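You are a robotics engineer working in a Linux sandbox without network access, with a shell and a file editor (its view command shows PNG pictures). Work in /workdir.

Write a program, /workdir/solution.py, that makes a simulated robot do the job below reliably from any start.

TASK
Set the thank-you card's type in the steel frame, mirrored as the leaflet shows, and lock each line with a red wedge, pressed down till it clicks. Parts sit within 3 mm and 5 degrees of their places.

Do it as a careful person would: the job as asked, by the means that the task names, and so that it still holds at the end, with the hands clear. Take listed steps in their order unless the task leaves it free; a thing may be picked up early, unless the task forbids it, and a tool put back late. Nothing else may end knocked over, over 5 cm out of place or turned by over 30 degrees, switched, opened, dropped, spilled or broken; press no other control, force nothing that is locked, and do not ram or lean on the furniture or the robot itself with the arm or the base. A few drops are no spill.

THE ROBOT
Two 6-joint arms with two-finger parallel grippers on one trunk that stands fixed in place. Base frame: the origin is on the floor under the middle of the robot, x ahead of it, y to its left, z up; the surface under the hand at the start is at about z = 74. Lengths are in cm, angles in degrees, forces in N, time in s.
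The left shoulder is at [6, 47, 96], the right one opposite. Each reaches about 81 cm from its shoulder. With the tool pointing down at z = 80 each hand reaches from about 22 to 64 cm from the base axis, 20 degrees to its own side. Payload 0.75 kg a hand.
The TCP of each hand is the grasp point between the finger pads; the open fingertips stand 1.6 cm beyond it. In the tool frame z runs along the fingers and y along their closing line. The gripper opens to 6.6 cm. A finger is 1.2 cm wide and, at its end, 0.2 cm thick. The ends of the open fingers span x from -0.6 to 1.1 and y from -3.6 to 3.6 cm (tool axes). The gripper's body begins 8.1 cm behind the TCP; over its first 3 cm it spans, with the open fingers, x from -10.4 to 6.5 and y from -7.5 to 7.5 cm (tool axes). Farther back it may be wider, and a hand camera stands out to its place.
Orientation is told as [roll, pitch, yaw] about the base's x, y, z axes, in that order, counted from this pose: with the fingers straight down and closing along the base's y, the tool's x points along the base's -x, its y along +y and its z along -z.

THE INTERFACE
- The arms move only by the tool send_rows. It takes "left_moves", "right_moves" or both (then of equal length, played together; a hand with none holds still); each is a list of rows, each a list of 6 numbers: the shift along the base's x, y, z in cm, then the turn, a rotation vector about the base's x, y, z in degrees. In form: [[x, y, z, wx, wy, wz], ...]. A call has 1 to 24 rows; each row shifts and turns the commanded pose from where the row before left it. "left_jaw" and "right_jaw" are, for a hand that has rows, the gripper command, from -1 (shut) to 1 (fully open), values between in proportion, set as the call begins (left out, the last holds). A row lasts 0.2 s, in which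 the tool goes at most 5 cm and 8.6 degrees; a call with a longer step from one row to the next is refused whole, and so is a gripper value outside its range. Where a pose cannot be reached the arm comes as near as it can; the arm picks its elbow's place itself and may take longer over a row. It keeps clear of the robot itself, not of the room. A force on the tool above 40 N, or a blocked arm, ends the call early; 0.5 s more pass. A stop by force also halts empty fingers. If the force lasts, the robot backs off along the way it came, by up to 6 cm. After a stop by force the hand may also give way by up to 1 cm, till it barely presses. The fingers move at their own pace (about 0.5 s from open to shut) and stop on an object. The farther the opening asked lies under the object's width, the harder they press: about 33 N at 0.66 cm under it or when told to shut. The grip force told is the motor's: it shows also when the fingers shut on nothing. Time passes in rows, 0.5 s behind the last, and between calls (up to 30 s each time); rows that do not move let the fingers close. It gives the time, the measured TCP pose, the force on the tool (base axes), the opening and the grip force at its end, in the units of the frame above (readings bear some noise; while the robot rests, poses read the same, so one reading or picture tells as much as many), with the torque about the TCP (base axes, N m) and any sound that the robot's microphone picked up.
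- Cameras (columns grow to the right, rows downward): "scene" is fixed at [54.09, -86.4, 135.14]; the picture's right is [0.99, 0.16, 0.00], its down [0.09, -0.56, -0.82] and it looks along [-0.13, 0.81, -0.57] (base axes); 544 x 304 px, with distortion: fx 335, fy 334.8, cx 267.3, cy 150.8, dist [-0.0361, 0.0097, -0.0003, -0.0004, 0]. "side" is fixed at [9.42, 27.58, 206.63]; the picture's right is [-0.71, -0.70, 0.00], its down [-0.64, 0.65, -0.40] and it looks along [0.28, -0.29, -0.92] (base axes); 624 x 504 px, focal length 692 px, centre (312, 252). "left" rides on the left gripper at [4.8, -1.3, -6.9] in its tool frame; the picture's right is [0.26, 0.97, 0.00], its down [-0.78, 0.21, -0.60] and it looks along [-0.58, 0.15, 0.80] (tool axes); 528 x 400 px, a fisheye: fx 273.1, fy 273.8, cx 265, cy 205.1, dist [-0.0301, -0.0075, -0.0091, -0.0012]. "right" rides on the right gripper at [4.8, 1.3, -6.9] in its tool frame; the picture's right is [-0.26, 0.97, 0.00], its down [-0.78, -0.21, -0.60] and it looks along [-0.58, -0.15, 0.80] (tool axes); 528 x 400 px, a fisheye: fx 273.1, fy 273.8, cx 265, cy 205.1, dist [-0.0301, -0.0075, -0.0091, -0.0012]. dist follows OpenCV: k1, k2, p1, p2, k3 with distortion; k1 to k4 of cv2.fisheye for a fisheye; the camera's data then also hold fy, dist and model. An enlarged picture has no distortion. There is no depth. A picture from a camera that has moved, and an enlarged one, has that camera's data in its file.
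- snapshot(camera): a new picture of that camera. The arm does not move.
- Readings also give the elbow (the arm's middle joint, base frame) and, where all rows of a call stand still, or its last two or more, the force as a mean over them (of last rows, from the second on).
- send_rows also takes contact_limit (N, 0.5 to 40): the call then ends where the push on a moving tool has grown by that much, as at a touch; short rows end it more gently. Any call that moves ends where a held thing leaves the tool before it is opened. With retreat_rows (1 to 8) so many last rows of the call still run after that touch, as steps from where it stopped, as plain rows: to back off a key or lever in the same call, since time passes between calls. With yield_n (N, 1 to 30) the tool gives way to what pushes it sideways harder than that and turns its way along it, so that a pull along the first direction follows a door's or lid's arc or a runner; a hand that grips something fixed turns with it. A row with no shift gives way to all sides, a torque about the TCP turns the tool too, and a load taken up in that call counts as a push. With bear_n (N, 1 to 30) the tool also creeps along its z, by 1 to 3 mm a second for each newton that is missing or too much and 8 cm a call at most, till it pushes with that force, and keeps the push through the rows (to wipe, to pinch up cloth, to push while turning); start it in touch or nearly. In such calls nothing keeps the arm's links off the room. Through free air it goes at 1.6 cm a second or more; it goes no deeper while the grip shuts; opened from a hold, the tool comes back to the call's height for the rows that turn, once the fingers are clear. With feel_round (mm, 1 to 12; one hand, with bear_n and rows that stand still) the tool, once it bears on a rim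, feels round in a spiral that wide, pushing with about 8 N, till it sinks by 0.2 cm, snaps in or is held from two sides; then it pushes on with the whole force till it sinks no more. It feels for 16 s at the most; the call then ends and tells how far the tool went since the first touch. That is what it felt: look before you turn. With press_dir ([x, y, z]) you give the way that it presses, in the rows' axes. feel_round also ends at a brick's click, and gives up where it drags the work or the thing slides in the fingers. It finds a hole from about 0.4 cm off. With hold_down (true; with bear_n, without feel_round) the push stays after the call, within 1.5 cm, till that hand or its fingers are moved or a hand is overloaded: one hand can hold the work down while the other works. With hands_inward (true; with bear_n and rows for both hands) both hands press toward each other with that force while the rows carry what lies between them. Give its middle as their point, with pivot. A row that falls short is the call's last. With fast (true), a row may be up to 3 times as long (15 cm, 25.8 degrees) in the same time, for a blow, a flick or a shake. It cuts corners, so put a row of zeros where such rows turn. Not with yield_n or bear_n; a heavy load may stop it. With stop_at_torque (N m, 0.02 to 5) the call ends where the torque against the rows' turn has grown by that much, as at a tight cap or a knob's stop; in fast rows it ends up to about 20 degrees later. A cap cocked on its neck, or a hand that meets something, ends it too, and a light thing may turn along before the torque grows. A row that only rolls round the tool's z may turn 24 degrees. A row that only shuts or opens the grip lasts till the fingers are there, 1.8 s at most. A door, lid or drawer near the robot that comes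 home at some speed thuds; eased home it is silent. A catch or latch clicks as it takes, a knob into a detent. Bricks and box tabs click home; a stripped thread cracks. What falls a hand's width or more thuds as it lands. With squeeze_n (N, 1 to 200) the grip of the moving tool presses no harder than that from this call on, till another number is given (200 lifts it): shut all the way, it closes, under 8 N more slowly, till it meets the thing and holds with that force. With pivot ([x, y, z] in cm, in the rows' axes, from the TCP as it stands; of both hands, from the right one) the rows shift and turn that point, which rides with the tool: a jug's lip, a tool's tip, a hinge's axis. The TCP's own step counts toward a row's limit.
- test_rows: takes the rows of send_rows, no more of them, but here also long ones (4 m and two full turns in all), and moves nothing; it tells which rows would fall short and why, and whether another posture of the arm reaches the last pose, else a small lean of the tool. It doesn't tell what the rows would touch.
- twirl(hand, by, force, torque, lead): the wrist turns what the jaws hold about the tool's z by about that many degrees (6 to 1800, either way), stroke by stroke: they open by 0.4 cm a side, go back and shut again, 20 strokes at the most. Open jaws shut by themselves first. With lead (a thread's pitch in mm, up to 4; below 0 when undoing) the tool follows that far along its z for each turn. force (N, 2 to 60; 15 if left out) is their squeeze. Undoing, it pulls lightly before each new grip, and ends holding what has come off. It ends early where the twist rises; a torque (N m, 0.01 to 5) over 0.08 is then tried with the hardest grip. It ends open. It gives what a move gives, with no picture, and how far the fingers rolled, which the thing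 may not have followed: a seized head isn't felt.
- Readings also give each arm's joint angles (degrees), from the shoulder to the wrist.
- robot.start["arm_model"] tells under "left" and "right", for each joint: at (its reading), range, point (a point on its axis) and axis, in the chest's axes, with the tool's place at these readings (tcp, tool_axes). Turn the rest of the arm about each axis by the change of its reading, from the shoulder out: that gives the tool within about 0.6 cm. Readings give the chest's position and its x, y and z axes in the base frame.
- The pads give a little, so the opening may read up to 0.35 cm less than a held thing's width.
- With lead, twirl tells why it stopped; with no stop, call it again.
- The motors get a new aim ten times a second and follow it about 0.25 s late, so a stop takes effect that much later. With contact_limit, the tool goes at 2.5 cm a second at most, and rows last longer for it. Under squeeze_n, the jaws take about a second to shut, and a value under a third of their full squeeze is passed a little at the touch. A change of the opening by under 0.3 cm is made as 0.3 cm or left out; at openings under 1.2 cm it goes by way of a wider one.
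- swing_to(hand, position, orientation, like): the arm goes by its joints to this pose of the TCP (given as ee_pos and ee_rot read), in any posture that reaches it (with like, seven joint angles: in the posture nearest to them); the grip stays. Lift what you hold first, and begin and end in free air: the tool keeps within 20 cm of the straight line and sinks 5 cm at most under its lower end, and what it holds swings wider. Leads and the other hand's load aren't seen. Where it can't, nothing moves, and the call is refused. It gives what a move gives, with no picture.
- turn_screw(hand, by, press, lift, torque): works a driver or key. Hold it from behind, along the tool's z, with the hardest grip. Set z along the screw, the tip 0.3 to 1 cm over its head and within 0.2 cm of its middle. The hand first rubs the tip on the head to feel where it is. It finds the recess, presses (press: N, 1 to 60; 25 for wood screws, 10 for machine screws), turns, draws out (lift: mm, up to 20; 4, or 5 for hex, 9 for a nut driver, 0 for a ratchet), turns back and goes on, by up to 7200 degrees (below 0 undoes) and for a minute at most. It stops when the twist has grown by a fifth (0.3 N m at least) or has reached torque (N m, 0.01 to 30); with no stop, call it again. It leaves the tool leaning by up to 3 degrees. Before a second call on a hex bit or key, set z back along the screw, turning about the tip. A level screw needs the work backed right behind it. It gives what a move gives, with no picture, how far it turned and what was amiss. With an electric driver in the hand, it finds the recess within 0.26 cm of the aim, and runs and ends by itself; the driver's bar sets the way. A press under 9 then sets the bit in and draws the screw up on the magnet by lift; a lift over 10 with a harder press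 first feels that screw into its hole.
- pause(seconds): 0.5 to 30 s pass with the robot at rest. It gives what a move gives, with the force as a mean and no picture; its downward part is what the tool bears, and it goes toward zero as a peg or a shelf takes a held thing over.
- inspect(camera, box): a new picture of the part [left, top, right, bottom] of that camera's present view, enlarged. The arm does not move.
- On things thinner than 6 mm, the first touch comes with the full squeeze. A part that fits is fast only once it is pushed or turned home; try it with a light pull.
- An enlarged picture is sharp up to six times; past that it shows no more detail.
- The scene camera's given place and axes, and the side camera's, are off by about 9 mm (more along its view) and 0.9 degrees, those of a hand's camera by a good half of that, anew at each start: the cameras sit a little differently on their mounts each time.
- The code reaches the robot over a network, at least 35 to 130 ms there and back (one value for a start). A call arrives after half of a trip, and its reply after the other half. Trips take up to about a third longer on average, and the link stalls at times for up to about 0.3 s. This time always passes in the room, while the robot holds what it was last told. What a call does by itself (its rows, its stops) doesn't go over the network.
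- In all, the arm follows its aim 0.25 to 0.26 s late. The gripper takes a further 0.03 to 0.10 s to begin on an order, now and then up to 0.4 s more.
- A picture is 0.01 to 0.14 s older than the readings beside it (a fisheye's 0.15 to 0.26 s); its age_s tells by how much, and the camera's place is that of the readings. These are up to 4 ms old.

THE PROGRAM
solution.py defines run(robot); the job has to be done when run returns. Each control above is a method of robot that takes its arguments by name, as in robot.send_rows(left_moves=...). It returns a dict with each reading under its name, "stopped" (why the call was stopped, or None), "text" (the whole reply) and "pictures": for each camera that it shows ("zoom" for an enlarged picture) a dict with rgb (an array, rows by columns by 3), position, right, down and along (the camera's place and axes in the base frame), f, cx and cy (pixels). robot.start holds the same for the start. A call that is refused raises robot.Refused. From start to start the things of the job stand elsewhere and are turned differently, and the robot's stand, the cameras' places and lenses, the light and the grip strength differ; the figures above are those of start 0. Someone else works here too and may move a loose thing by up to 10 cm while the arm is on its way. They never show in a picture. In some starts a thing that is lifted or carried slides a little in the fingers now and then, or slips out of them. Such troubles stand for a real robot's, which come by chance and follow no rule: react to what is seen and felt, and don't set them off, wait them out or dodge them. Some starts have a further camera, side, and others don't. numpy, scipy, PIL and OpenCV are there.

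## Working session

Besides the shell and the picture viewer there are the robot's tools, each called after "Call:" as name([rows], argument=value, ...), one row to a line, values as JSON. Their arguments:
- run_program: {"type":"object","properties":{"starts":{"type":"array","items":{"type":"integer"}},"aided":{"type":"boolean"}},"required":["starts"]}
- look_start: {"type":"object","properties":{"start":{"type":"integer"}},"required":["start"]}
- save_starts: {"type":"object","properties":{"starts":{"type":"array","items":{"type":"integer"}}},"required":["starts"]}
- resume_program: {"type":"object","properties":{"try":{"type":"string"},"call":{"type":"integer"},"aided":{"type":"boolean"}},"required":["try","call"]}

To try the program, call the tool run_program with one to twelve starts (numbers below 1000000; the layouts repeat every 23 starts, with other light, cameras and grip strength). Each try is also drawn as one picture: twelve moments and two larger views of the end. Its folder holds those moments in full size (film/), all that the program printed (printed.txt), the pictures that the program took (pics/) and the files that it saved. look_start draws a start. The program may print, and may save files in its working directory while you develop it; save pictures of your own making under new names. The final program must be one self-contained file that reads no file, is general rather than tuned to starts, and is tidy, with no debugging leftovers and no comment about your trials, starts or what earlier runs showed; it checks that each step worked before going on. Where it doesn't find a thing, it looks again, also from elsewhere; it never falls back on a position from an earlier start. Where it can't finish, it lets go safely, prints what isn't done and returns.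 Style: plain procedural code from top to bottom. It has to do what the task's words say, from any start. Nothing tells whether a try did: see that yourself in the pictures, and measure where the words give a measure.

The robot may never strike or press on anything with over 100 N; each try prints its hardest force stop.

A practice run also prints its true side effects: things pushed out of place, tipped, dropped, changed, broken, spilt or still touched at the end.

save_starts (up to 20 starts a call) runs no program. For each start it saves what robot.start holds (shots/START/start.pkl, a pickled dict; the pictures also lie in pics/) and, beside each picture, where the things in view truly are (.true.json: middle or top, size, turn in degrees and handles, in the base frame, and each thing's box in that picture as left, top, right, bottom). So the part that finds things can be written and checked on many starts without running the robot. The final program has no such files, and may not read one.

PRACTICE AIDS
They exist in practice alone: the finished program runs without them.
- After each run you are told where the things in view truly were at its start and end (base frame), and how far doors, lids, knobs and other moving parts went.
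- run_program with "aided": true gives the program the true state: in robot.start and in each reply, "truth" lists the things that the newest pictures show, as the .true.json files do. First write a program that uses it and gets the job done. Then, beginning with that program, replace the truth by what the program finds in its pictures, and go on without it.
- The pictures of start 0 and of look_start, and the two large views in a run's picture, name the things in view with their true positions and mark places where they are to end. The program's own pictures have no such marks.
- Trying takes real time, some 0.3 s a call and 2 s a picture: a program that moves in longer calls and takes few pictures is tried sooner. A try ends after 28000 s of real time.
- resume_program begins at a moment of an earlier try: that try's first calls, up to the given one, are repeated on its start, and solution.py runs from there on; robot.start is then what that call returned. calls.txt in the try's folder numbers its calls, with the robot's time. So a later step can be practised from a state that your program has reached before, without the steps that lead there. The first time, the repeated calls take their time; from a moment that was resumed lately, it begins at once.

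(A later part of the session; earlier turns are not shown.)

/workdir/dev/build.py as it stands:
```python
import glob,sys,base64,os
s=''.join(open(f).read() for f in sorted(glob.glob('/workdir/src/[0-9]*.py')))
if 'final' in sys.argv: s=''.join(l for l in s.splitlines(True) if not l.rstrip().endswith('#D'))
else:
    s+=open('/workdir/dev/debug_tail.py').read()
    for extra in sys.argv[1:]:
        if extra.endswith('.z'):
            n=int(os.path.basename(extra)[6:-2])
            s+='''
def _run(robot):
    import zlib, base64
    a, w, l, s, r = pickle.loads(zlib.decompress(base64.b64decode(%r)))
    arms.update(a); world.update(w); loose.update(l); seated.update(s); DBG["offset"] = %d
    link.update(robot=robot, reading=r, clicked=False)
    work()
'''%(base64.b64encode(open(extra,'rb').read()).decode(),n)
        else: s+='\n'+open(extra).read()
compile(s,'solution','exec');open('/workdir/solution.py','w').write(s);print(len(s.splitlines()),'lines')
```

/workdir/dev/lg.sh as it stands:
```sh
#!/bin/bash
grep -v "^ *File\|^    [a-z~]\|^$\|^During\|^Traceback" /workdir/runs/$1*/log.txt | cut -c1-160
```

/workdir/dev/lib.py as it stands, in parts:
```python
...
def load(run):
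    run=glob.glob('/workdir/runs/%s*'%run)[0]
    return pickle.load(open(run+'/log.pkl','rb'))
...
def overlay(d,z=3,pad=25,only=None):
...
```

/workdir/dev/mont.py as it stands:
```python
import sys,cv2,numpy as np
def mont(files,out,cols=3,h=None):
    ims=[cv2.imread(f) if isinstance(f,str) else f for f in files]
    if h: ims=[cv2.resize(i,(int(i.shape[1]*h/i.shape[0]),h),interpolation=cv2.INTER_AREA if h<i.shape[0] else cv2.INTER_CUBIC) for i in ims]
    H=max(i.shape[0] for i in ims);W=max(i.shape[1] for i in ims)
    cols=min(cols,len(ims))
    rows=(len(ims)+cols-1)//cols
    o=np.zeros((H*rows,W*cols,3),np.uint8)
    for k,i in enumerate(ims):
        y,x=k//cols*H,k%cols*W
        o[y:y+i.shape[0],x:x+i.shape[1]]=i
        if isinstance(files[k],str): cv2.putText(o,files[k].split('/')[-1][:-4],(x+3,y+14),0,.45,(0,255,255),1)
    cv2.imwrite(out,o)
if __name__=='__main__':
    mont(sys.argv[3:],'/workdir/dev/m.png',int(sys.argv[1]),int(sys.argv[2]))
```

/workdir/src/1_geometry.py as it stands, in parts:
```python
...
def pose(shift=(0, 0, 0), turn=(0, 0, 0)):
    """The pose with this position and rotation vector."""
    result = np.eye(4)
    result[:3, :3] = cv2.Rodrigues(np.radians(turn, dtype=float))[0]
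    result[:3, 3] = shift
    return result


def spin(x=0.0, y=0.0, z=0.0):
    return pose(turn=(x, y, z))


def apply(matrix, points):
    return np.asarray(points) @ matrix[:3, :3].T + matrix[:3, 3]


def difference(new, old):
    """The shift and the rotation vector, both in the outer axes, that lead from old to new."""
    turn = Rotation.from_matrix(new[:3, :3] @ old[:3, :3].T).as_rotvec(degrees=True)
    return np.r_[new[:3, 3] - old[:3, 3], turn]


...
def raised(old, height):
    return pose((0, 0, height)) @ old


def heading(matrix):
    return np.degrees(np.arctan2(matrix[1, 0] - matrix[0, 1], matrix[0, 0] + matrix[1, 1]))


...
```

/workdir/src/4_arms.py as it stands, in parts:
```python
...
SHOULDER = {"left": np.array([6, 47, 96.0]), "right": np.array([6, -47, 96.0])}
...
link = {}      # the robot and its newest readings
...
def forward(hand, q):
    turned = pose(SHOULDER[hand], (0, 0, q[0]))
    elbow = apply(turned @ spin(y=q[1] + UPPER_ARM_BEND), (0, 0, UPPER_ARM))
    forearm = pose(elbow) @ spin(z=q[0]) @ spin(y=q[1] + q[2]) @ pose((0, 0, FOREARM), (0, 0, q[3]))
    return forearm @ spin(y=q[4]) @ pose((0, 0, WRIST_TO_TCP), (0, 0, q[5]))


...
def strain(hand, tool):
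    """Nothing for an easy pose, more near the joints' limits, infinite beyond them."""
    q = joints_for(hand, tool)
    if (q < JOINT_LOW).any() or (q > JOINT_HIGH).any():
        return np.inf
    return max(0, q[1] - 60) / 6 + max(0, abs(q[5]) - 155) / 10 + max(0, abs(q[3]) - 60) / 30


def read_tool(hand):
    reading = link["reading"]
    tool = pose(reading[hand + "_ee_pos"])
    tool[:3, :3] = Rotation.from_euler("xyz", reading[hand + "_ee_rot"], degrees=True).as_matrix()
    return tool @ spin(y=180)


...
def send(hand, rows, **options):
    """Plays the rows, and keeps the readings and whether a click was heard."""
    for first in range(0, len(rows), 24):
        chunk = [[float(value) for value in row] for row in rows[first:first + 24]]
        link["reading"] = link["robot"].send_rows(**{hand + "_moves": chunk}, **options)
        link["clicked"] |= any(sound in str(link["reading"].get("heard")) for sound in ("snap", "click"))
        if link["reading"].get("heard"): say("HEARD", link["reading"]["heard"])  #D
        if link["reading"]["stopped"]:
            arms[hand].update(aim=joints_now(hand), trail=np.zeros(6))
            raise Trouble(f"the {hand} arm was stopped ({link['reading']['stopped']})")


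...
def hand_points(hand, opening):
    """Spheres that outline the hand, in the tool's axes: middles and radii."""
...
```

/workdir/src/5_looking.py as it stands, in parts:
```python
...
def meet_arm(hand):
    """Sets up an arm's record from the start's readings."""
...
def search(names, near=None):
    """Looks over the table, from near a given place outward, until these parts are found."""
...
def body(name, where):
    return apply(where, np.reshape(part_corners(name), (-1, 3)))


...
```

```bash
cd /workdir && dev/lg.sh 017_start2 | grep -n "#49[5-9]\|#5[0-3][0-9]" | head -60
```

```text
242:/workdir/runs/017_start2/log.txt: 824 #497 v82 checkpoint 497
243:/workdir/runs/017_start2/log.txt: 824 #497 v82 plan wedge 2 1.26 left grip 90.00 25.00 to [31. -6.] 88.76
244:/workdir/runs/017_start2/log.txt: 835 #501 v83 take wedge 2 1.00 [ 0.02  0.11  0.12 -0.01  0.02  0.03]
245:/workdir/runs/017_start2/log.txt: 841 #506 v83 at grip [ 0.05  0.05 -0.01 -0.01 -0.32 -0.18]
246:/workdir/runs/017_start2/log.txt: 842 #507 v83 shut 2.08 3.70
247:/workdir/runs/017_start2/log.txt: 861 #513 v84 held wedge 2 0.82 [-0.04 -0.02 -0.04  0.08  0.11 -0.  ]
248:/workdir/runs/017_start2/log.txt: 863 #515 v84 put [-0.03 -0.15  2.02  0.79 -0.08 -0.23]
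249:/workdir/runs/017_start2/log.txt: 883 #523 v85 take wedge 2 0.29 [ 0.8   0.77 -0.09 -0.   -0.01 -0.5 ]
250:/workdir/runs/017_start2/log.txt: 883 #523 v85 TROUBLE set_part ('wedge 2',) wedge 2 was not where it had been
251:/workdir/runs/017_start2/log.txt: 896 #530 v86 take wedge 2 0.99 [-0.02 -0.21  0.12  0.02  0.01 -0.83]
252:/workdir/runs/017_start2/log.txt: 899 #532 v86 at grip [-0.13 -0.14  0.   -0.2   0.12 -0.22]
253:/workdir/runs/017_start2/log.txt: 901 #533 v86 shut 3.46 5.00
254:/workdir/runs/017_start2/log.txt: 904 #536 v87 held wedge 2 0.91 [-0.06 -0.13 -0.09 -0.23  0.05  0.69]
255:/workdir/runs/017_start2/log.txt: 904 #536 v87 frame 0.78 [ 0.05 -0.14  0.09  0.43 -0.08  0.08]
256:/workdir/runs/017_start2/log.txt: 908 #538 v87    ready [-0.85  0.33  1.39  5.24 -0.26 -0.12] [7.3, 7.2, -6.9]
257:/workdir/runs/017_start2/log.txt: 909 #539 v87    slid [ 0.22  0.12  1.54  5.09 -0.01  0.31] [8.8, 9.9, -4.2]
523:/workdir/runs/017_start21/log.txt: 796 #497 v78 held wedge 1 0.87 [-0.    0.06 -0.    0.16 -0.18 -0.14]
524:/workdir/runs/017_start21/log.txt: 796 #497 v78 frame 0.80 [ 0.01 -0.05  0.16  0.34  0.06  0.07]
525:/workdir/runs/017_start21/log.txt: 796 #497 v78 IN wedge 1 [-0.14  0.01  0.09 -0.38  0.32 -0.32] False
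526:/workdir/runs/017_start21/log.txt: 797 #498 v78 press 12 [-0.04 -0.04 -0.14  0.12  0.18  0.19] [7.8, 7.1, 11.0] False
527:/workdir/runs/017_start21/log.txt: 798 #499 v78 press 16 [-0.05 -0.06 -0.16  0.22  0.09  0.15] [0.1, 1.5, 14.8] False
528:/workdir/runs/017_start21/log.txt: 800 #500 v78 HEARD snap
529:/workdir/runs/017_start21/log.txt: 800 #500 v78 press 20 [-0.   -0.04 -0.27  0.32 -0.09  0.06] [8.8, 7.4, 14.3] True
530:/workdir/runs/017_start21/log.txt: 804 #503 v78 checkpoint 503
531:/workdir/runs/017_start21/log.txt: 804 #503 v78 plan wedge 2 6.01 left grip -84.52 50.08 to [37.  0.] 89.33
532:/workdir/runs/017_start21/log.txt: 813 #507 v79 take wedge 2 0.82 [-0.13  0.17  0.25  0.01  0.02 -0.17]
533:/workdir/runs/017_start21/log.txt: 816 #509 v79 at grip [ 0.05  0.    0.16  0.05 -0.16  0.03]
534:/workdir/runs/017_start21/log.txt: 817 #510 v79 shut 2.14 4.10
535:/workdir/runs/017_start21/log.txt: 826 #514 v80 held wedge 2 0.75 [ -0.16   0.35   0.11 -10.84   0.54   0.58]
536:/workdir/runs/017_start21/log.txt: 829 #516 v80 put [ 0.21 -0.2   0.29 -0.71 -0.54  0.16]
537:/workdir/runs/017_start21/log.txt: 843 #523 v81 take wedge 2 0.94 [-0.54 -0.56 -0.2  -0.02  0.02  0.02]
538:/workdir/runs/017_start21/log.txt: 849 #528 v81 at grip [-0.08  0.11 -0.    0.32  0.01  0.26]
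539:/workdir/runs/017_start21/log.txt: 850 #529 v81 shut 3.47 5.00
540:/workdir/runs/017_start21/log.txt: 854 #532 v82 held wedge 2 0.96 [ 0.1  -0.15 -0.1   0.08  0.62  0.31]
541:/workdir/runs/017_start21/log.txt: 854 #532 v82 frame 0.84 [-0.03  0.01  0.14  0.32 -0.06 -0.04]
542:/workdir/runs/017_start21/log.txt: 859 #535 v82    ready [-0.75  0.25  1.47  5.14 -0.12  0.13] [9.5, 9.1, -5.2]
543:/workdir/runs/017_start21/log.txt: 861 #536 v82    slid [ 0.16  0.17  1.57  4.82  0.32 -0.04] [8.2, 9.1, -5.9]
544:/workdir/runs/017_start21/log.txt: 862 #537 v82    down [ 0.16  0.1   0.56  4.84 -0.08 -0.02] [-7.5, -7.7, 3.3]
545:/workdir/runs/017_start21/log.txt: 864 #538 v82    wall [ 0.15 -0.05  0.61  5.17  0.36 -0.1 ] [10.9, 7.0, -5.7]
546:/workdir/runs/017_start21/log.txt: 866 #539 v82    floor [ 0.06 -0.07 -0.02  0.03  0.3  -0.11] [-7.7, -6.3, 2.2]
```

```bash
cd /workdir && cat > /tmp/a.py <<'E'
exec(open('/workdir/dev/lib.py').read())
L=load('017_start2/');V=L['views']
ims=[overlay(V[i],2,90) for i in (84,85,86)]
for i in (83,84,85,86):
    for t in V[i]['truth'] or []:
        print(i,t['name'],t['centre'],t.get('yaw'),t.get('tilt')) if 'wedge' in t['name'] or t['name'][-1] in 'LE' else None
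    print({k:(v[:2,3].round(1),round(heading(v))) for k,v in V[i]['loose'].items()})
L2=load('017_start17');V2=L2['views']
ims+=[overlay(V2[44],2,90)]
for t in V2[44]['truth']: print(t['name'],t['centre'],t.get('yaw'),t.get('tilt'))
L3=load('017_start4');V3=L3['views']
ims+=[overlay(V3[55],2,120),overlay(V3[56],2,120)]
for i in (55,56,57):
  print(i,{k:(v[:2,3].round(1),round(heading(v))) for k,v in V3[i]['loose'].items()})
  for t in V3[i]['truth']: print(t['name'],t['centre'],t.get('yaw'),t.get('tilt'))
mont(ims,'dev/m.png',3,420)
E
sed -i "s#run=glob.glob('/workdir/runs/%s\*'%run)\[0\]#run=sorted(glob.glob('/workdir/runs/%s*'%run.rstrip('/')))[0]#" dev/lib.py; python3 /tmp/a.py
```

```text
83 locking wedge [46.2, -3.2, 76.0] -90.0 0
83 locking wedge [62.1, 17.5, 75.4] 26.0 0
{'wedge 2': (array([61.8, 17.4]), 25), 'E': (array([56.2, 26.5]), 81), 'L': (array([ 55.9, -28.9]), -86)}
84 locking wedge [46.2, -3.2, 76.0] -90.0 0
84 locking wedge [31.8, -6.2, 79.2] 90.0 3
{'E': (array([56.2, 26.5]), 81), 'L': (array([ 55.9, -28.9]), -86)}
85 locking wedge [46.2, -3.2, 76.0] -90.0 0
85 locking wedge [32.4, -4.2, 75.4] 86.0 0
{'E': (array([56.2, 26.5]), 81), 'L': (array([ 55.9, -28.9]), -86), 'wedge 2': (array([31. , -6.1]), 89)}
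86 locking wedge [46.2, -3.2, 76.0] -90.0 0
86 locking wedge [32.4, -4.2, 75.4] 86.0 0
{'E': (array([56.2, 26.5]), 81), 'L': (array([ 55.9, -28.9]), -86), 'wedge 2': (array([31.9, -4.2]), 85)}
letter t block [47.6, -19.7, 75.8] -90.0 0
letter h block [47.7, -16.8, 75.8] 90.0 0
letter a block [31.4, 4.2, 79.2] -90.0 1
letter n block [56.1, 30.3, 75.2] -17.0 0
letter k block [68.4, -19.1, 75.2] -83.0 0
flower block [59.7, 20.5, 75.2] 175.0 0
letter y block [39.3, 3.7, 75.2] -90.0 0
letter o block [33.4, -17.9, 75.2] 90.0 0
letter u block [57.5, 10.9, 75.2] -63.0 0
heart block [50.1, -32.1, 75.2] -101.0 0
locking wedge [33.3, -11.8, 75.4] 90.0 0
locking wedge [70.8, 15.1, 75.4] -31.0 0
printing frame [46.4, -12.6, 74.8] -90.0 0
letter e block [61.5, 26.5, 75.2] 82.0 0
paper pad [64.0, 49.0, 74.6] -95.0 0
55 {'wedge 2': (array([60.9, 16.4]), -17), 'U': (array([54.7, 13.1]), -97), 'E': (array([55.3, 26.7]), 82), 'L': (array([ 55.6, -28.6]), -86), 'heart': (array([ 59.4, -39. ]), -113), 'wedge 1': (array([31. , -9.8]), 90), 'O': (array([ 48.1, -25.4]), 126), 'Y': (array([31.1, -4.1]), -90)}
letter t block [46.9, -17.2, 75.8] -90.0 0
letter h block [46.9, -14.4, 75.8] -90.0 0
letter a block [46.9, -11.4, 75.8] -90.0 0
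letter n block [46.9, -8.4, 75.8] 90.0 0
letter k block [46.8, -5.4, 75.8] -89.0 0
flower block [41.2, -17.0, 75.8] 90.0 0
letter y block [25.0, 0.7, 75.2] -90.0 0
letter o block [49.2, -25.1, 75.2] -53.0 0
letter u block [56.0, 13.0, 75.2] -96.0 0
heart block [60.3, -39.2, 75.2] -112.0 0
locking wedge [32.2, -9.7, 75.4] 90.0 0
locking wedge [62.1, 16.3, 75.4] -16.0 0
printing frame [45.6, -10.1, 74.8] -90.0 0
letter e block [56.5, 26.5, 75.2] 82.0 0
paper pad [59.0, 49.0, 74.6] -95.0 0
letter l block [56.5, -29.0, 75.2] -85.0 0
56 {'wedge 2': (array([60.9, 16.4]), -17), 'U': (array([54.7, 13.1]), -97), 'E': (array([55.3, 26.7]), 82), 'L': (array([ 55.6, -28.6]), -86), 'heart': (array([ 59.4, -39. ]), -113), 'wedge 1': (array([ 31. , -10.1]), 89), 'O': (array([ 48.1, -25.4]), 126), 'Y': (array([23.8,  0.5]), -91)}
letter t block [46.9, -17.2, 75.8] -90.0 0
letter h block [46.9, -14.4, 75.8] -90.0 0
letter a block [46.9, -11.4, 75.8] -90.0 0
letter n block [46.9, -8.4, 75.8] 90.0 0
letter k block [46.8, -5.4, 75.8] -89.0 0
flower block [41.2, -17.0, 75.8] 90.0 0
letter y block [25.0, 0.7, 75.2] -90.0 0
letter o block [49.2, -25.1, 75.2] -53.0 0
letter u block [56.0, 13.0, 75.2] -96.0 0
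heart block [60.3, -39.2, 75.2] -112.0 0
locking wedge [32.2, -9.7, 75.4] 90.0 0
locking wedge [62.1, 16.3, 75.4] -16.0 0
printing frame [45.6, -10.1, 74.8] -90.0 0
letter e block [56.5, 26.5, 75.2] 82.0 0
paper pad [59.0, 49.0, 74.6] -95.0 0
letter l block [56.5, -29.0, 75.2] -85.0 0
57 {'wedge 2': (array([60.9, 16.4]), -17), 'U': (array([54.7, 13.1]), -97), 'E': (array([55.3, 26.7]), 82), 'L': (array([ 55.6, -28.6]), -86), 'heart': (array([ 59.4, -39. ]), -113), 'wedge 1': (array([ 31. , -10.1]), 89), 'O': (array([ 48.1, -25.4]), 126), 'Y': (array([23.8,  0.3]), -90)}
letter t block [46.9, -17.2, 75.8] -90.0 0
letter h block [46.9, -14.4, 75.8] -90.0 0
letter a block [46.9, -11.4, 75.8] -90.0 0
letter n block [46.9, -8.4, 75.8] 90.0 0
letter k block [46.8, -5.4, 75.8] -89.0 0
flower block [41.2, -17.0, 75.8] 90.0 0
letter y block [25.0, 0.7, 75.2] -90.0 0
letter o block [49.2, -25.1, 75.2] -53.0 0
letter u block [56.0, 13.0, 75.2] -96.0 0
heart block [60.3, -39.2, 75.2] -112.0 0
locking wedge [32.2, -9.7, 75.4] 90.0 0
locking wedge [62.1, 16.3, 75.4] -16.0 0
printing frame [45.6, -10.1, 74.8] -90.0 0
letter e block [56.5, 26.5, 75.2] 82.0 0
paper pad [59.0, 49.0, 74.6] -95.0 0
letter l block [56.5, -29.0, 75.2] -85.0 0
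```

View /workdir/dev/m.png

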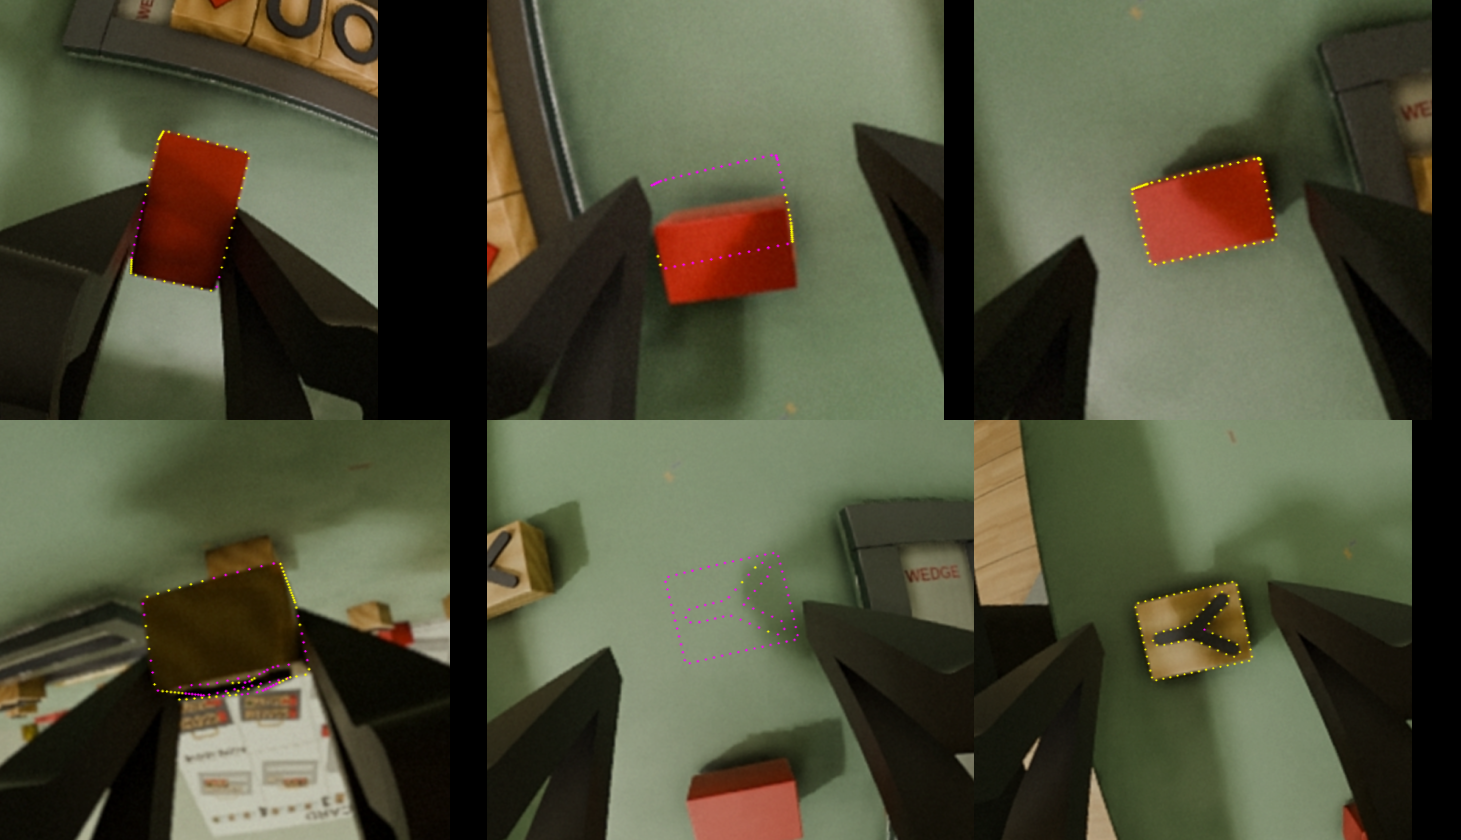

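```bash
cd /workdir && cat > /tmp/a.py <<'E'
exec(open('/workdir/dev/lib.py').read())
for run,calls in (('017_start2',(513,514,515,516)),('017_start17',(242,243,244)),('017_start4',(356,357,358))):
    L=load(run)
    for c in calls:
        n,kw,r,a=L['calls'][c-1]
        h='left' if 'left_moves' in kw else 'right'
        print(run,c,n,h,r[h+'_ee_pos'],r[h+'_ee_rot'],r[h+'_contact_force'],r[h+'_joint angles'],'aim',forward(h,a[h][0])[:3,3],a[h][0], r[h+'_elbow'])
        t=r['text'].split('\n')
        print('    ',[l for l in t if not any(l.startswith(k) for k in ('left_','right_','chest','time'))])
E
python3 /tmp/a.py
```

```text
Traceback (most recent call last):
  File "/tmp/a.py", line 7, in <module>
    print(run,c,n,h,r[h+'_ee_pos'],r[h+'_ee_rot'],r[h+'_contact_force'],r[h+'_joint angles'],'aim',forward(h,a[h][0])[:3,3],a[h][0], r[h+'_elbow'])
                    ~^^^^^^^^^^^^^
KeyError: 'right_ee_pos'
```

View /workdir/runs/017_start2/film.png

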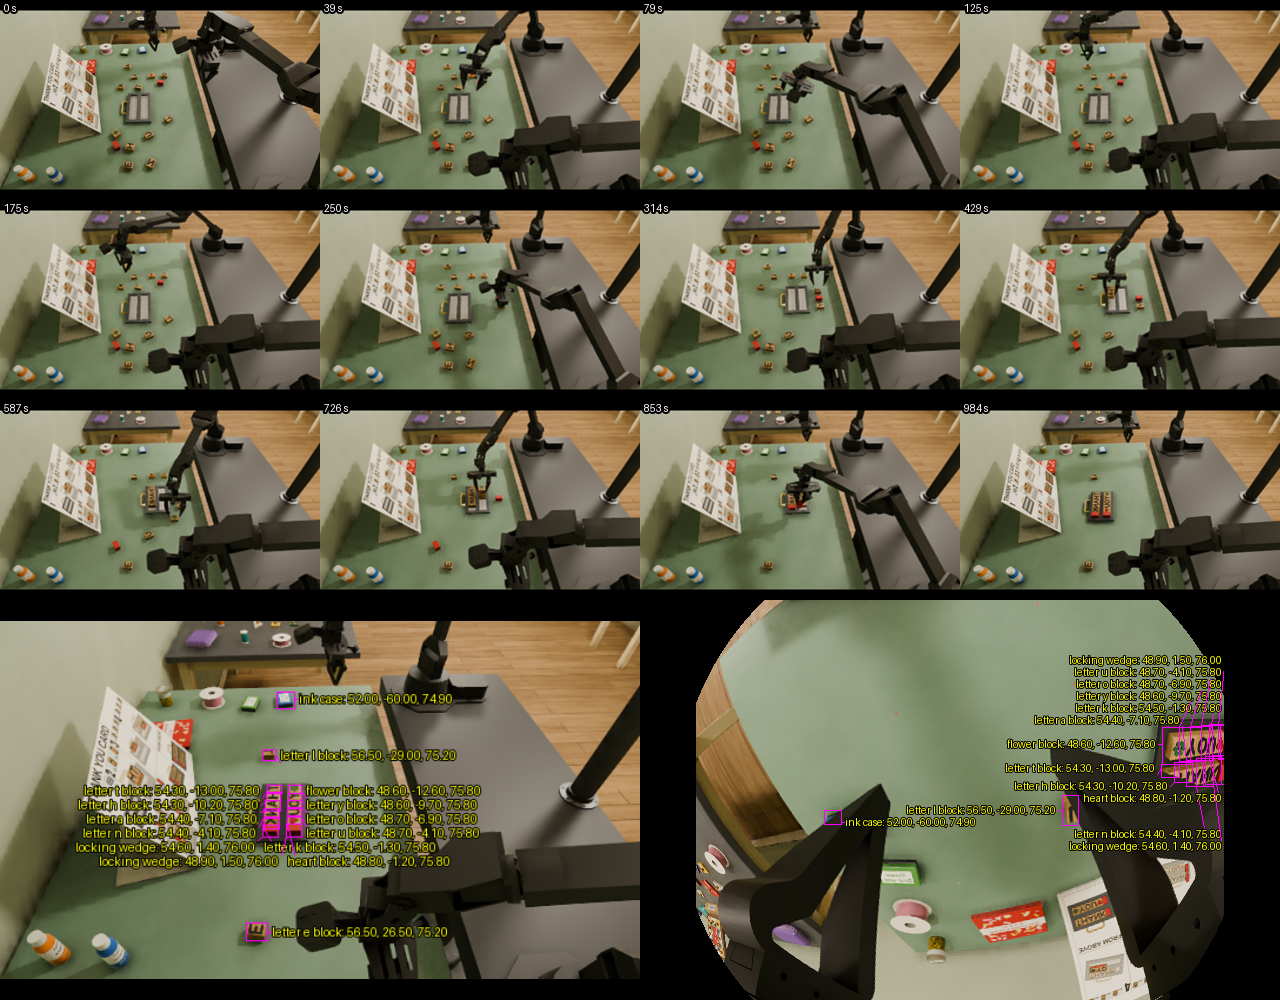

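```bash
cd /workdir && cat > /tmp/a.py <<'E'
exec(open('/workdir/dev/lib.py').read())
for run,calls in (('017_start2',(514,515,516)),('017_start17',(242,243,244)),('017_start4',(356,357,358))):
    L=load(run)
    for c in calls:
        n,kw,r,a=L['calls'][c-1]
        if n!='send_rows': continue
        h='left' if 'left_moves' in kw else 'right'
        print(run,c,n,h,r[h+'_ee_pos'],r[h+'_ee_rot'],r[h+'_contact_force'],r[h+'_joint angles'],'aim',forward(h,a[h][0])[:3,3],a[h][0], r[h+'_elbow'])
        t=r['text'].split('\n')
        print('    ',[l for l in t if not any(l.startswith(k) for k in ('left_','right_','chest','time'))])
# any text that is unusual in all runs
import collections,re
C=collections.Counter()
for run in ('017_start2','017_start17','017_start4','017_start3','017_start13','017_start21','016_start1','016_start8','016_start14'):
    L=load(run)
    for i,(n,kw,r,a) in enumerate(L['calls']):
        for l in r['text'].split('\n'):
            if not any(l.startswith(k) for k in ('left_','right_','chest','time')): C[re.sub(r'-?[\d.]+','#',l)[:250]]+=1
for k,v in C.most_common(30): print(v,k)
E
python3 /tmp/a.py
```

```text
017_start2 514 send_rows left [30.55, -6.13, 78.9] [-1.7, 23.9, 177.4] [1.5, -8.9, 7.9] [72.9, 55.0, 0.0, 56.9, -25.9, 63.7, -98.7] aim [30.58 -5.97 77.78] [-72.72  55.17  58.71  26.17  61.34  97.32] [14.2, 20.29, 108.3]
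     ["left hand out of reach, approached as far as the arm can: row 2 (row 2: the arm would meet the robot's body; short by 0.8 cm and 1.0 degrees)", "left joints allow a turn about the tool's z of: [70.0, -270.0]"]
017_start2 515 send_rows left [30.55, -6.12, 78.9] [-1.7, 23.9, 177.4] [2.6, -9.2, 8.3] [72.9, 55.0, 0.0, 57.0, -25.9, 63.7, -98.7] aim [30.59 -5.97 76.43] [-72.72  56.6   58.63  26.52  60.14  96.61] [14.2, 20.31, 108.41]
     ["left hand out of reach, approached as far as the arm can: row 1 (row 1: the arm would meet the robot's body; short by 0.4 cm and 0.0 degrees)", "left joints allow a turn about the tool's z of: [70.0, -270.0]"]
017_start2 516 send_rows left [30.56, -5.57, 79.75] [-3.9, 23.5, 176.9] [0.2, 1.5, -5.1] [72.8, 54.7, 0.0, 55.8, -25.5, 67.2, -99.9] aim [30.59 -5.97 76.43] [-72.72  56.6   58.63  26.52  60.14  96.61] [14.19, 20.29, 108.51]
     ["left joints allow a turn about the tool's z of: [70.0, -270.0]"]
017_start17 242 send_rows right [30.66, 3.67, 77.4] [-8.0, -50.2, 8.3] [-2.5, -12.0, 6.2] [79.8, 55.5, 0.0, 71.5, -60.0, 62.1, 109.8] aim [30.35  3.89 77.01] [ 80.17  56.01  71.08 -60.02  62.08 109.64] [10.99, -19.31, 108.09]
     ["right joints allow a turn about the tool's z of: [60.0, -90.0]", 'the right wrist leant on something, up to 5 N']
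017_start17 243 send_rows right [30.7, 3.86, 77.42] [-7.7, -50.3, 8.0] [-2.4, -11.9, 7.8] [79.8, 55.7, 0.0, 71.0, -60.1, 62.1, 109.8] aim [30.35  3.89 75.66] [ 80.17  57.8   70.4  -60.54  61.52 110.73] [11.0, -19.29, 108.0]
     ["right hand out of reach, approached as far as the arm can: row 2 (row 2: the arm would meet the robot's body; short by 0.4 cm and 0.0 degrees)", "right joints allow a turn about the tool's z of: [60.0, -20.0]", 'the right wrist leant on something, up to 8 N']
017_start17 244 send_rows right [30.82, 3.51, 77.68] [-9.1, -50.1, 8.8] [1.3, 8.0, -7.1] [79.6, 55.3, 0.0, 71.2, -59.5, 62.8, 108.7] aim [30.35  3.89 75.66] [ 80.17  57.8   70.4  -60.54  61.52 110.73] [10.99, -19.4, 108.19]
     ["right joints allow a turn about the tool's z of: [60.0, -110.0]", 'the right wrist leant on something, up to 6 N']
017_start4 356 send_rows right [25.05, 0.24, 77.43] [-0.3, 27.0, -94.0] [-1.5, -1.8, 3.0] [64.1, 34.8, 0.0, 102.3, 30.5, 20.2, 131.3] aim [25.    0.06 76.69] [ 64.16  35.6  102.46  30.34  19.72 131.59] [15.61, -27.22, 117.2]
     ["right hand out of reach, approached as far as the arm can: row 3 (row 3: the arm would meet the robot's body; short by 0.5 cm and 0.0 degrees)", "right joints allow a turn about the tool's z of: [20.0, 0.0]"]
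017_start4 357 send_rows right [25.05, 0.24, 77.42] [-0.3, 27.0, -94.0] [-0.6, -2.0, 3.2] [64.1, 34.8, 0.0, 102.3, 30.5, 20.2, 131.3] aim [25.01  0.06 76.58] [ 64.16  35.74 102.46  30.51  19.6  131.42] [15.61, -27.22, 117.2]
     ["right hand out of reach, approached as far as the arm can: row 1 (row 1: the arm would meet the robot's body; short by 0.9 cm and 1.0 degrees)", "right joints allow a turn about the tool's z of: [20.0, 0.0]"]
017_start4 358 send_rows right [25.04, 0.24, 77.42] [-0.3, 27.0, -94.0] [-0.7, -1.4, 4.2] [64.1, 34.9, 0.0, 102.3, 30.5, 20.2, 131.3] aim [25.01  0.06 76.58] [ 64.16  35.74 102.46  30.51  19.6  131.42] [15.61, -27.22, 117.2]
     ["right hand out of reach, approached as far as the arm can: row 1 (row 1: the arm would meet the robot's body; short by 0.9 cm and 1.0 degrees)", "right joints allow a turn about the tool's z of: [20.0, 0.0]"]
3155 right joints allow a turn about the tool's z of: [#, #]
834 taken
824 left joints allow a turn about the tool's z of: [#, #]
18 heard: snap
6 right hand out of reach, approached as far as the arm can: row # (row #: the arm would meet the robot's body; short by # cm and # degrees)
3 the right wrist leant on something, up to # N
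3 left hand out of reach, approached as far as the arm can: row # (row #: joint # at its end (# is at the shoulder); short by # cm and # degrees)
2 left hand out of reach, approached as far as the arm can: row # (row #: the arm would meet the robot's body; short by # cm and # degrees)
1 left hand out of reach, approached as far as the arm can: row # (row #: the arm is stretched; short by # cm and # degrees)
1 stops so far: #, the hardest at # N
1 stopped in row # (right hand): the force on the tool passed its limit at # N (the readings are from after the stop); the commanded pose is now the measured one
```

```bash
cd /workdir && cat > dev/x_body.py <<'E'
def _run(robot):
    link.update(robot=robot, reading=robot.start, clicked=False)
    for hand in SHOULDER: meet_arm(hand)
    out=[]
    for hand,y in (("right",-5),("left",5)):
      for yaw,tilt in ((0,0),(0,25),(0,-25),(0,-49),(180,0),(180,25),(90,0),(90,25),(-90,25),(-90,0),(-90,-40),(45,25),(-45,-40),(45,-40),(135,25)):
        for z in (75.5,79,83):
            goal=pose((40,y,z))@spin(z=yaw)@spin(y=-tilt)@spin(y=180)
            if strain(hand,goal)==np.inf: continue
            up=raised(goal,15)
            rows=[difference(up,read_tool(hand)),difference(goal,up)]+[[-1,0,0,0,0,0]]*22
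            r=robot.test_rows(**{hand+"_moves":[[float(v) for v in row] for row in rows]})
            out.append((hand,y,yaw,tilt,z,r["text"]))
    pickle.dump(out,open("body.pkl","wb"))
    print(out[0][-1][:1500])
E
python3 dev/build.py dev/x_body.py
```

```text
1370 lines
```

Call:
run_program(starts=[0])

```text
start 0: the program ran to its end; ended at 3 s after 62 calls; force stops 0; side effects: none; picture: runs/018_start0/film.png
truly, at the start (base frame, cm): letter t block middle [56.2, -23.8, 75.2], turned -81.0 degrees; letter h block middle [46.5, 13.0, 75.2], turned 88.0 degrees; letter a block middle [55.3, -41.0, 75.2], turned -93.0 degrees; letter n block middle [44.5, 22.9, 75.2], turned 6.0 degrees; letter k block middle [62.1, -24.4, 75.2], turned -93.0 degrees; flower block middle [54.9, 14.1, 75.2], turned -161.0 degrees; letter y block middle [37.9, -5.0, 75.2], turned 125.0 degrees; letter o block middle [35.9, -33.5, 75.2], turned -69.0 degrees; letter u block middle [52.1, 6.1, 75.2], turned -94.0 degrees; heart block middle [44.2, -43.1, 75.2], turned -130.0 degrees; locking wedge middle [40.3, -16.5, 75.4], turned -75.0 degrees; locking wedge middle [65.1, 4.8, 75.4], turned 8.0 degrees; printing frame middle [54.5, -10.0, 74.8], turned -90.0 degrees; letter l block middle [56.5, -34.0, 75.2], turned -85.0 degrees; letter e block middle [56.5, 21.5, 75.2], turned 82.0 degrees
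truly, at the end (base frame, cm): letter t block middle [56.2, -23.8, 75.2], turned -81.0 degrees; letter h block middle [46.5, 13.0, 75.2], turned 88.0 degrees; letter a block middle [55.3, -41.0, 75.2], turned -93.0 degrees; letter n block middle [44.5, 22.9, 75.2], turned 6.0 degrees; letter k block middle [62.1, -24.4, 75.2], turned -93.0 degrees; flower block middle [54.9, 14.1, 75.2], turned -161.0 degrees; letter y block middle [37.9, -5.0, 75.2], turned 125.0 degrees; letter o block middle [35.9, -33.5, 75.2], turned -69.0 degrees; letter u block middle [52.1, 6.1, 75.2], turned -94.0 degrees; heart block middle [44.2, -43.1, 75.2], turned -130.0 degrees; locking wedge middle [40.3, -16.5, 75.4], turned -75.0 degrees; locking wedge middle [65.1, 4.8, 75.4], turned 8.0 degrees; printing frame middle [54.5, -10.0, 74.8], turned -90.0 degrees; letter l block middle [56.5, -34.0, 75.2], turned -85.0 degrees; letter e block middle [56.5, 21.5, 75.2], turned 82.0 degrees
right hand would fall short: row 19, 20, 21, 22, 23, 24 (row 19: the arm would meet the robot's body; short by 0.6 cm and 0.0 degrees; no clear posture reaches the last pose from here)
calls 62 views 0 real 12 sim 0.0 troubles 0
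```

```bash
cd /workdir && cat > /tmp/a.py <<'E'
exec(open('/workdir/dev/lib.py').read())
import re
out=pickle.load(open('runs/018_start0/body.pkl','rb'))
box=np.array([(x,y,z) for x in (-10.4,6.5) for y in (-7.5,7.5) for z in (-8.1,-11.1)])
for hand,y,yaw,tilt,z,t in out:
    m=re.search(r"row (\d+): ([^;]*); short by ([\d.]+) cm",t)
    if not m: print(hand,yaw,tilt,z,'free');continue
    x=40-(int(m.group(1))-2)+float(m.group(3))
    goal=pose((x,y,z))@spin(z=yaw)@spin(y=-tilt)@spin(y=180)
    P,R=hand_points(hand,6.6);P=apply(goal,P)
    W=apply(goal,[(0,0,-14),(0,0,-20)])
    k=np.argmin(P[:,0]-R+np.maximum(0,P[:,2]-R-84)*3)
    print(hand,yaw,tilt,z,'x %.1f'%x,m.group(2)[:28],'nearest',P[k],R[k],'wrist',W[0],W[1])
E
python3 /tmp/a.py
```

```text
right 0 0 75.5 x 23.6 the arm would meet the robot nearest [18.1 -3.6 83.4] 1.9 wrist [23.6 -5.  89.5] [23.6 -5.  95.5]
right 0 0 79 x 20.1 the arm would meet the robot nearest [14.6 -3.6 86.9] 1.9 wrist [20.1 -5.  93. ] [20.1 -5.  99. ]
right 0 0 83 x 19.1 the arm would meet the robot nearest [18.05 -9.34 83.4 ] 0.0 wrist [19.1 -5.  97. ] [ 19.1  -5.  103. ]
right 0 25 75.5 x 27.2 the arm would meet the robot nearest [18.88 -3.6  80.34] 1.9 wrist [21.28 -5.   88.19] [18.75 -5.   93.63]
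right 0 25 79 x 22.5 the arm would meet the robot nearest [14.18 -3.6  83.84] 1.9 wrist [16.58 -5.   91.69] [14.05 -5.   97.13]
right 0 25 83 x 42.3 the arm would meet the other nearest [33.98 -3.6  87.84] 1.9 wrist [36.38 -5.   95.69] [ 33.85  -5.   101.13]
right 0 -25 79 x 42.1 the arm is stretched nearest [40.83 -8.48 77.82] 0.0 wrist [48.02 -5.   91.69] [50.55 -5.   97.13]
right 0 -25 83 x 43.7 the arm is stretched nearest [42.43 -8.48 81.82] 0.0 wrist [49.62 -5.   95.69] [ 52.15  -5.   101.13]
right 180 0 75.5 x 20.5 the arm would meet the robot nearest [10.1 -2.  83.6] 0.4 wrist [20.5 -5.  89.5] [20.5 -5.  95.5]
right 180 0 79 x 20.0 the arm would meet the robot nearest [ 9.6 -2.  87.1] 0.4 wrist [20. -5. 93.] [20. -5. 99.]
right 180 0 83 x 18.3 the arm would meet the robot nearest [17.25 -0.66 83.4 ] 0.0 wrist [18.3 -5.  97. ] [ 18.3  -5.  103. ]
right 180 25 79 x 47.1 joint 6 at its end (1 is at  nearest [46.11 -1.52 77.7 ] 0.0 wrist [53.02 -5.   91.69] [55.55 -5.   97.13]
right 180 25 83 x 47.8 joint 5 at its end (1 is at  nearest [46.81 -1.52 81.7 ] 0.0 wrist [53.72 -5.   95.69] [ 56.25  -5.   101.13]
right 90 0 75.5 x 23.8 the arm would meet the robot nearest [16.3 -2.  83.6] 0.4 wrist [23.8 -5.  89.5] [23.8 -5.  95.5]
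right 90 0 79 x 23.5 the arm would meet the robot nearest [17.17 -6.99 84.  ] 0.0 wrist [23.5 -5.  93. ] [23.5 -5.  99. ]
right 90 0 83 x 21.7 the arm would meet the robot nearest [17.36 -6.05 83.4 ] 0.0 wrist [21.7 -5.  97. ] [ 21.7  -5.  103. ]
right 90 25 75.5 x 25.2 the arm would meet the robot nearest [17.7  -5.7  84.11] 0.4 wrist [ 25.2  -10.92  88.19] [ 25.2  -13.45  93.63]
right 90 25 79 x 23.6 the arm would meet the robot nearest [17.27 -8.91 82.69] 0.0 wrist [ 23.6  -10.92  91.69] [ 23.6  -13.45  97.13]
right 90 25 83 x 22.0 the arm would meet the robot nearest [17.05 -6.97 84.07] 0.0 wrist [ 22.   -10.92  95.69] [ 22.   -13.45 101.13]
right -90 0 75.5 x 25.4 the arm would meet the robot nearest [17.9 -8.  83.6] 0.4 wrist [25.4 -5.  89.5] [25.4 -5.  95.5]
right -90 0 79 x 23.5 the arm would meet the robot nearest [17.17 -7.68 84.  ] 0.0 wrist [23.5 -5.  93. ] [23.5 -5.  99. ]
right -90 0 83 x 21.7 the arm would meet the robot nearest [17.36 -6.06 83.4 ] 0.0 wrist [21.7 -5.  97. ] [ 21.7  -5.  103. ]
right -90 -40 75.5 x 25.3 the arm would meet the robot nearest [ 17.8  -12.5   79.78] 0.4 wrist [ 25.3  -14.    86.22] [ 25.3  -17.86  90.82]
right -90 -40 79 x 23.9 the arm would meet the robot nearest [ 16.4  -12.5   83.28] 0.4 wrist [ 23.9  -14.    89.72] [ 23.9  -17.86  94.32]
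right -90 -40 83 x 22.2 the arm would meet the robot nearest [17.25 -7.34 83.38] 0.0 wrist [ 22.2  -14.    93.72] [ 22.2  -17.86  98.32]
right 45 25 75.5 x 26.7 the arm would meet the robot nearest [17.05 -4.04 81.57] 0.4 wrist [22.52 -9.18 88.19] [ 20.72 -10.98  93.63]
right 45 25 79 x 25.3 the arm would meet the robot nearest [18.42 -9.9  83.84] 1.9 wrist [21.12 -9.18 91.69] [ 19.32 -10.98  97.13]
right 45 25 83 x 21.7 the arm would meet the robot nearest [16.8  -2.9  84.07] 0.0 wrist [17.52 -9.18 95.69] [ 15.72 -10.98 101.13]
right -45 -40 75.5 x 21.5 the arm would meet the robot nearest [ 18.25 -12.36  83.63] 0.4 wrist [ 27.86 -11.36  86.22] [ 30.59 -14.09  90.82]
right -45 -40 79 x 21.7 the arm would meet the robot nearest [18.16 -6.38 78.19] 0.0 wrist [ 28.06 -11.36  89.72] [ 30.79 -14.09  94.32]
right -45 -40 83 x 21.7 the arm would meet the robot nearest [18.16 -6.38 82.19] 0.0 wrist [ 28.06 -11.36  93.72] [ 30.79 -14.09  98.32]
right 135 25 75.5 x 22.1 the arm would meet the robot nearest [ 17.29 -10.8   84.11] 0.4 wrist [26.28 -9.18 88.19] [ 28.08 -10.98  93.63]
right 135 25 79 x 22.1 the arm would meet the robot nearest [17.77 -8.65 82.97] 0.0 wrist [26.28 -9.18 91.69] [ 28.08 -10.98  97.13]
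right 135 25 83 x 21.0 the arm would meet the robot nearest [17.37 -7.52 83.81] 0.0 wrist [25.18 -9.18 95.69] [ 26.98 -10.98 101.13]
left 0 0 75.5 x 20.8 the arm would meet the robot nearest [15.3  3.6 83.4] 1.9 wrist [20.8  5.  89.5] [20.8  5.  95.5]
left 0 0 79 x 19.8 the arm would meet the robot nearest [14.3  3.6 86.9] 1.9 wrist [19.8  5.  93. ] [19.8  5.  99. ]
left 0 0 83 x 18.9 the arm would meet the robot nearest [17.84  0.66 83.4 ] 0.0 wrist [18.9  5.  97. ] [ 18.9   5.  103. ]
left 0 25 75.5 x 27.3 the arm would meet the robot nearest [18.98  3.6  80.34] 1.9 wrist [21.38  5.   88.19] [18.85  5.   93.63]
left 0 25 79 x 22.3 the arm would meet the robot nearest [13.98  3.6  83.84] 1.9 wrist [16.38  5.   91.69] [13.85  5.   97.13]
left 0 25 83 x 18.8 the arm would meet the robot nearest [10.48  3.6  87.84] 1.9 wrist [12.88  5.   95.69] [ 10.35   5.   101.13]
left 0 -25 79 x 43.1 the arm is stretched nearest [41.83  1.52 77.82] 0.0 wrist [49.02  5.   91.69] [51.55  5.   97.13]
left 0 -25 83 x 43.8 the arm is stretched nearest [42.53  1.52 81.82] 0.0 wrist [49.72  5.   95.69] [ 52.25   5.   101.13]
left 180 0 75.5 x 20.5 the arm would meet the robot nearest [10.1  8.  83.6] 0.4 wrist [20.5  5.  89.5] [20.5  5.  95.5]
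left 180 0 79 x 19.8 the arm would meet the robot nearest [ 9.4  8.  87.1] 0.4 wrist [19.8  5.  93. ] [19.8  5.  99. ]
left 180 0 83 x 18.3 the arm would meet the robot nearest [17.25  9.34 83.4 ] 0.0 wrist [18.3  5.  97. ] [ 18.3   5.  103. ]
left 180 25 79 x 42.4 the arm is stretched nearest [41.41  8.48 77.7 ] 0.0 wrist [48.32  5.   91.69] [50.85  5.   97.13]
left 180 25 83 x 42.7 the arm is stretched nearest [41.71  8.48 81.7 ] 0.0 wrist [48.62  5.   95.69] [ 51.15   5.   101.13]
left 90 0 75.5 x 24.0 the arm would meet the robot nearest [16.5  8.  83.6] 0.4 wrist [24.   5.  89.5] [24.   5.  95.5]
left 90 0 79 x 23.5 the arm would meet the robot nearest [17.17  3.01 84.  ] 0.0 wrist [23.5  5.  93. ] [23.5  5.  99. ]
left 90 0 83 x 21.6 the arm would meet the robot nearest [17.26  3.95 83.4 ] 0.0 wrist [21.6  5.  97. ] [ 21.6   5.  103. ]
left -90 25 75.5 x 25.2 the arm would meet the robot nearest [17.7   5.7  84.11] 0.4 wrist [25.2  10.92 88.19] [25.2  13.45 93.63]
left -90 25 79 x 23.6 the arm would meet the robot nearest [17.27  8.91 82.69] 0.0 wrist [23.6  10.92 91.69] [23.6  13.45 97.13]
left -90 25 83 x 21.9 the arm would meet the robot nearest [16.95  6.97 84.07] 0.0 wrist [21.9  10.92 95.69] [ 21.9   13.45 101.13]
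left -90 0 75.5 x 23.8 the arm would meet the robot nearest [16.3  2.  83.6] 0.4 wrist [23.8  5.  89.5] [23.8  5.  95.5]
left -90 0 79 x 23.3 the arm would meet the robot nearest [16.97  2.32 84.  ] 0.0 wrist [23.3  5.  93. ] [23.3  5.  99. ]
left -90 0 83 x 21.6 the arm would meet the robot nearest [17.26  3.94 83.4 ] 0.0 wrist [21.6  5.  97. ] [ 21.6   5.  103. ]
left 45 25 75.5 x 26.6 the arm would meet the robot nearest [16.95  5.96 81.57] 0.4 wrist [22.42  0.82 88.19] [20.62 -0.98 93.63]
left 45 25 79 x 25.4 the arm would meet the robot nearest [15.75  5.96 85.07] 0.4 wrist [21.22  0.82 91.69] [19.42 -0.98 97.13]
left 45 25 83 x 21.4 the arm would meet the robot nearest [16.5   7.1  84.07] 0.0 wrist [17.22  0.82 95.69] [ 15.42  -0.98 101.13]
left 45 -40 75.5 x 21.7 the arm would meet the robot nearest [18.45 12.36 83.63] 0.4 wrist [28.06 11.36 86.22] [30.79 14.09 90.82]
left 45 -40 79 x 21.7 the arm would meet the robot nearest [18.16  6.38 78.19] 0.0 wrist [28.06 11.36 89.72] [30.79 14.09 94.32]
left 45 -40 83 x 21.7 the arm would meet the robot nearest [18.16  6.38 82.19] 0.0 wrist [28.06 11.36 93.72] [30.79 14.09 98.32]
```

```bash
cd /workdir && cat > /tmp/a.py <<'E'
exec(open('/workdir/dev/lib.py').read())
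import re
for r in sorted(glob.glob('runs/01[67]*')):
    vals=[]
    for l in open(r+'/log.txt'):
        w=l.split()
        if len(w)>4 and w[3]=='held':
            v=np.array(re.search(r'\[([^\]]*)\]',l).group(1).split(),float);vals.append((w[1],w[4],v))
    a=np.array([v for _,_,v in vals])
    print(r,len(a),'z sorted',np.sort(a[:,2])[[0,1,2,len(a)//2,-4,-3,-2,-1]], [(c,n,v) for c,n,v in vals if v[2]>.27 and abs(v[4])<10])
E
python3 /tmp/a.py
```

```text
runs/016_start1 34 z sorted [-0.15 -0.09 -0.07 -0.02  0.02  0.02  0.06  0.06] []
runs/016_start14 33 z sorted [-0.1  -0.09 -0.09 -0.02  0.06  0.15  0.16  0.35] [('#232', 'N', array([-0.1 ,  0.15,  0.35,  0.17,  2.13,  0.55]))]
runs/016_start15 13 z sorted [-0.07 -0.07 -0.02 -0.01  0.06  0.12  0.16  0.23] []
runs/016_start8 35 z sorted [-0.09 -0.08 -0.07 -0.02  0.04  0.06  0.07  0.07] []
runs/017_start13 33 z sorted [-0.09 -0.09 -0.09 -0.02  0.11  0.15  0.19  0.25] []
runs/017_start17 70 z sorted [-0.51 -0.34 -0.3  -0.03  0.36  0.41  0.46  0.47] [('#313', 'N', array([-0.13,  0.01,  0.36, -0.01,  0.09, -0.22]))]
runs/017_start2 32 z sorted [-0.12 -0.1  -0.09 -0.01  0.03  0.04  0.04  0.06] []
runs/017_start21 34 z sorted [-0.1  -0.1  -0.08 -0.01  0.04  0.05  0.05  0.11] []
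runs/017_start3 34 z sorted [-0.1  -0.08 -0.05 -0.    0.05  0.07  0.08  0.09] []
runs/017_start4 42 z sorted [-0.07 -0.06 -0.06  0.01  0.21  0.25  0.29  0.36] [('#78', 'wedge', array([ 0.  ,  0.1 ,  0.29, -0.34,  1.03, -0.46])), ('#537', 'heart', array([-0.14, -0.  ,  0.36,  0.09, -0.  , -0.1 ]))]
```

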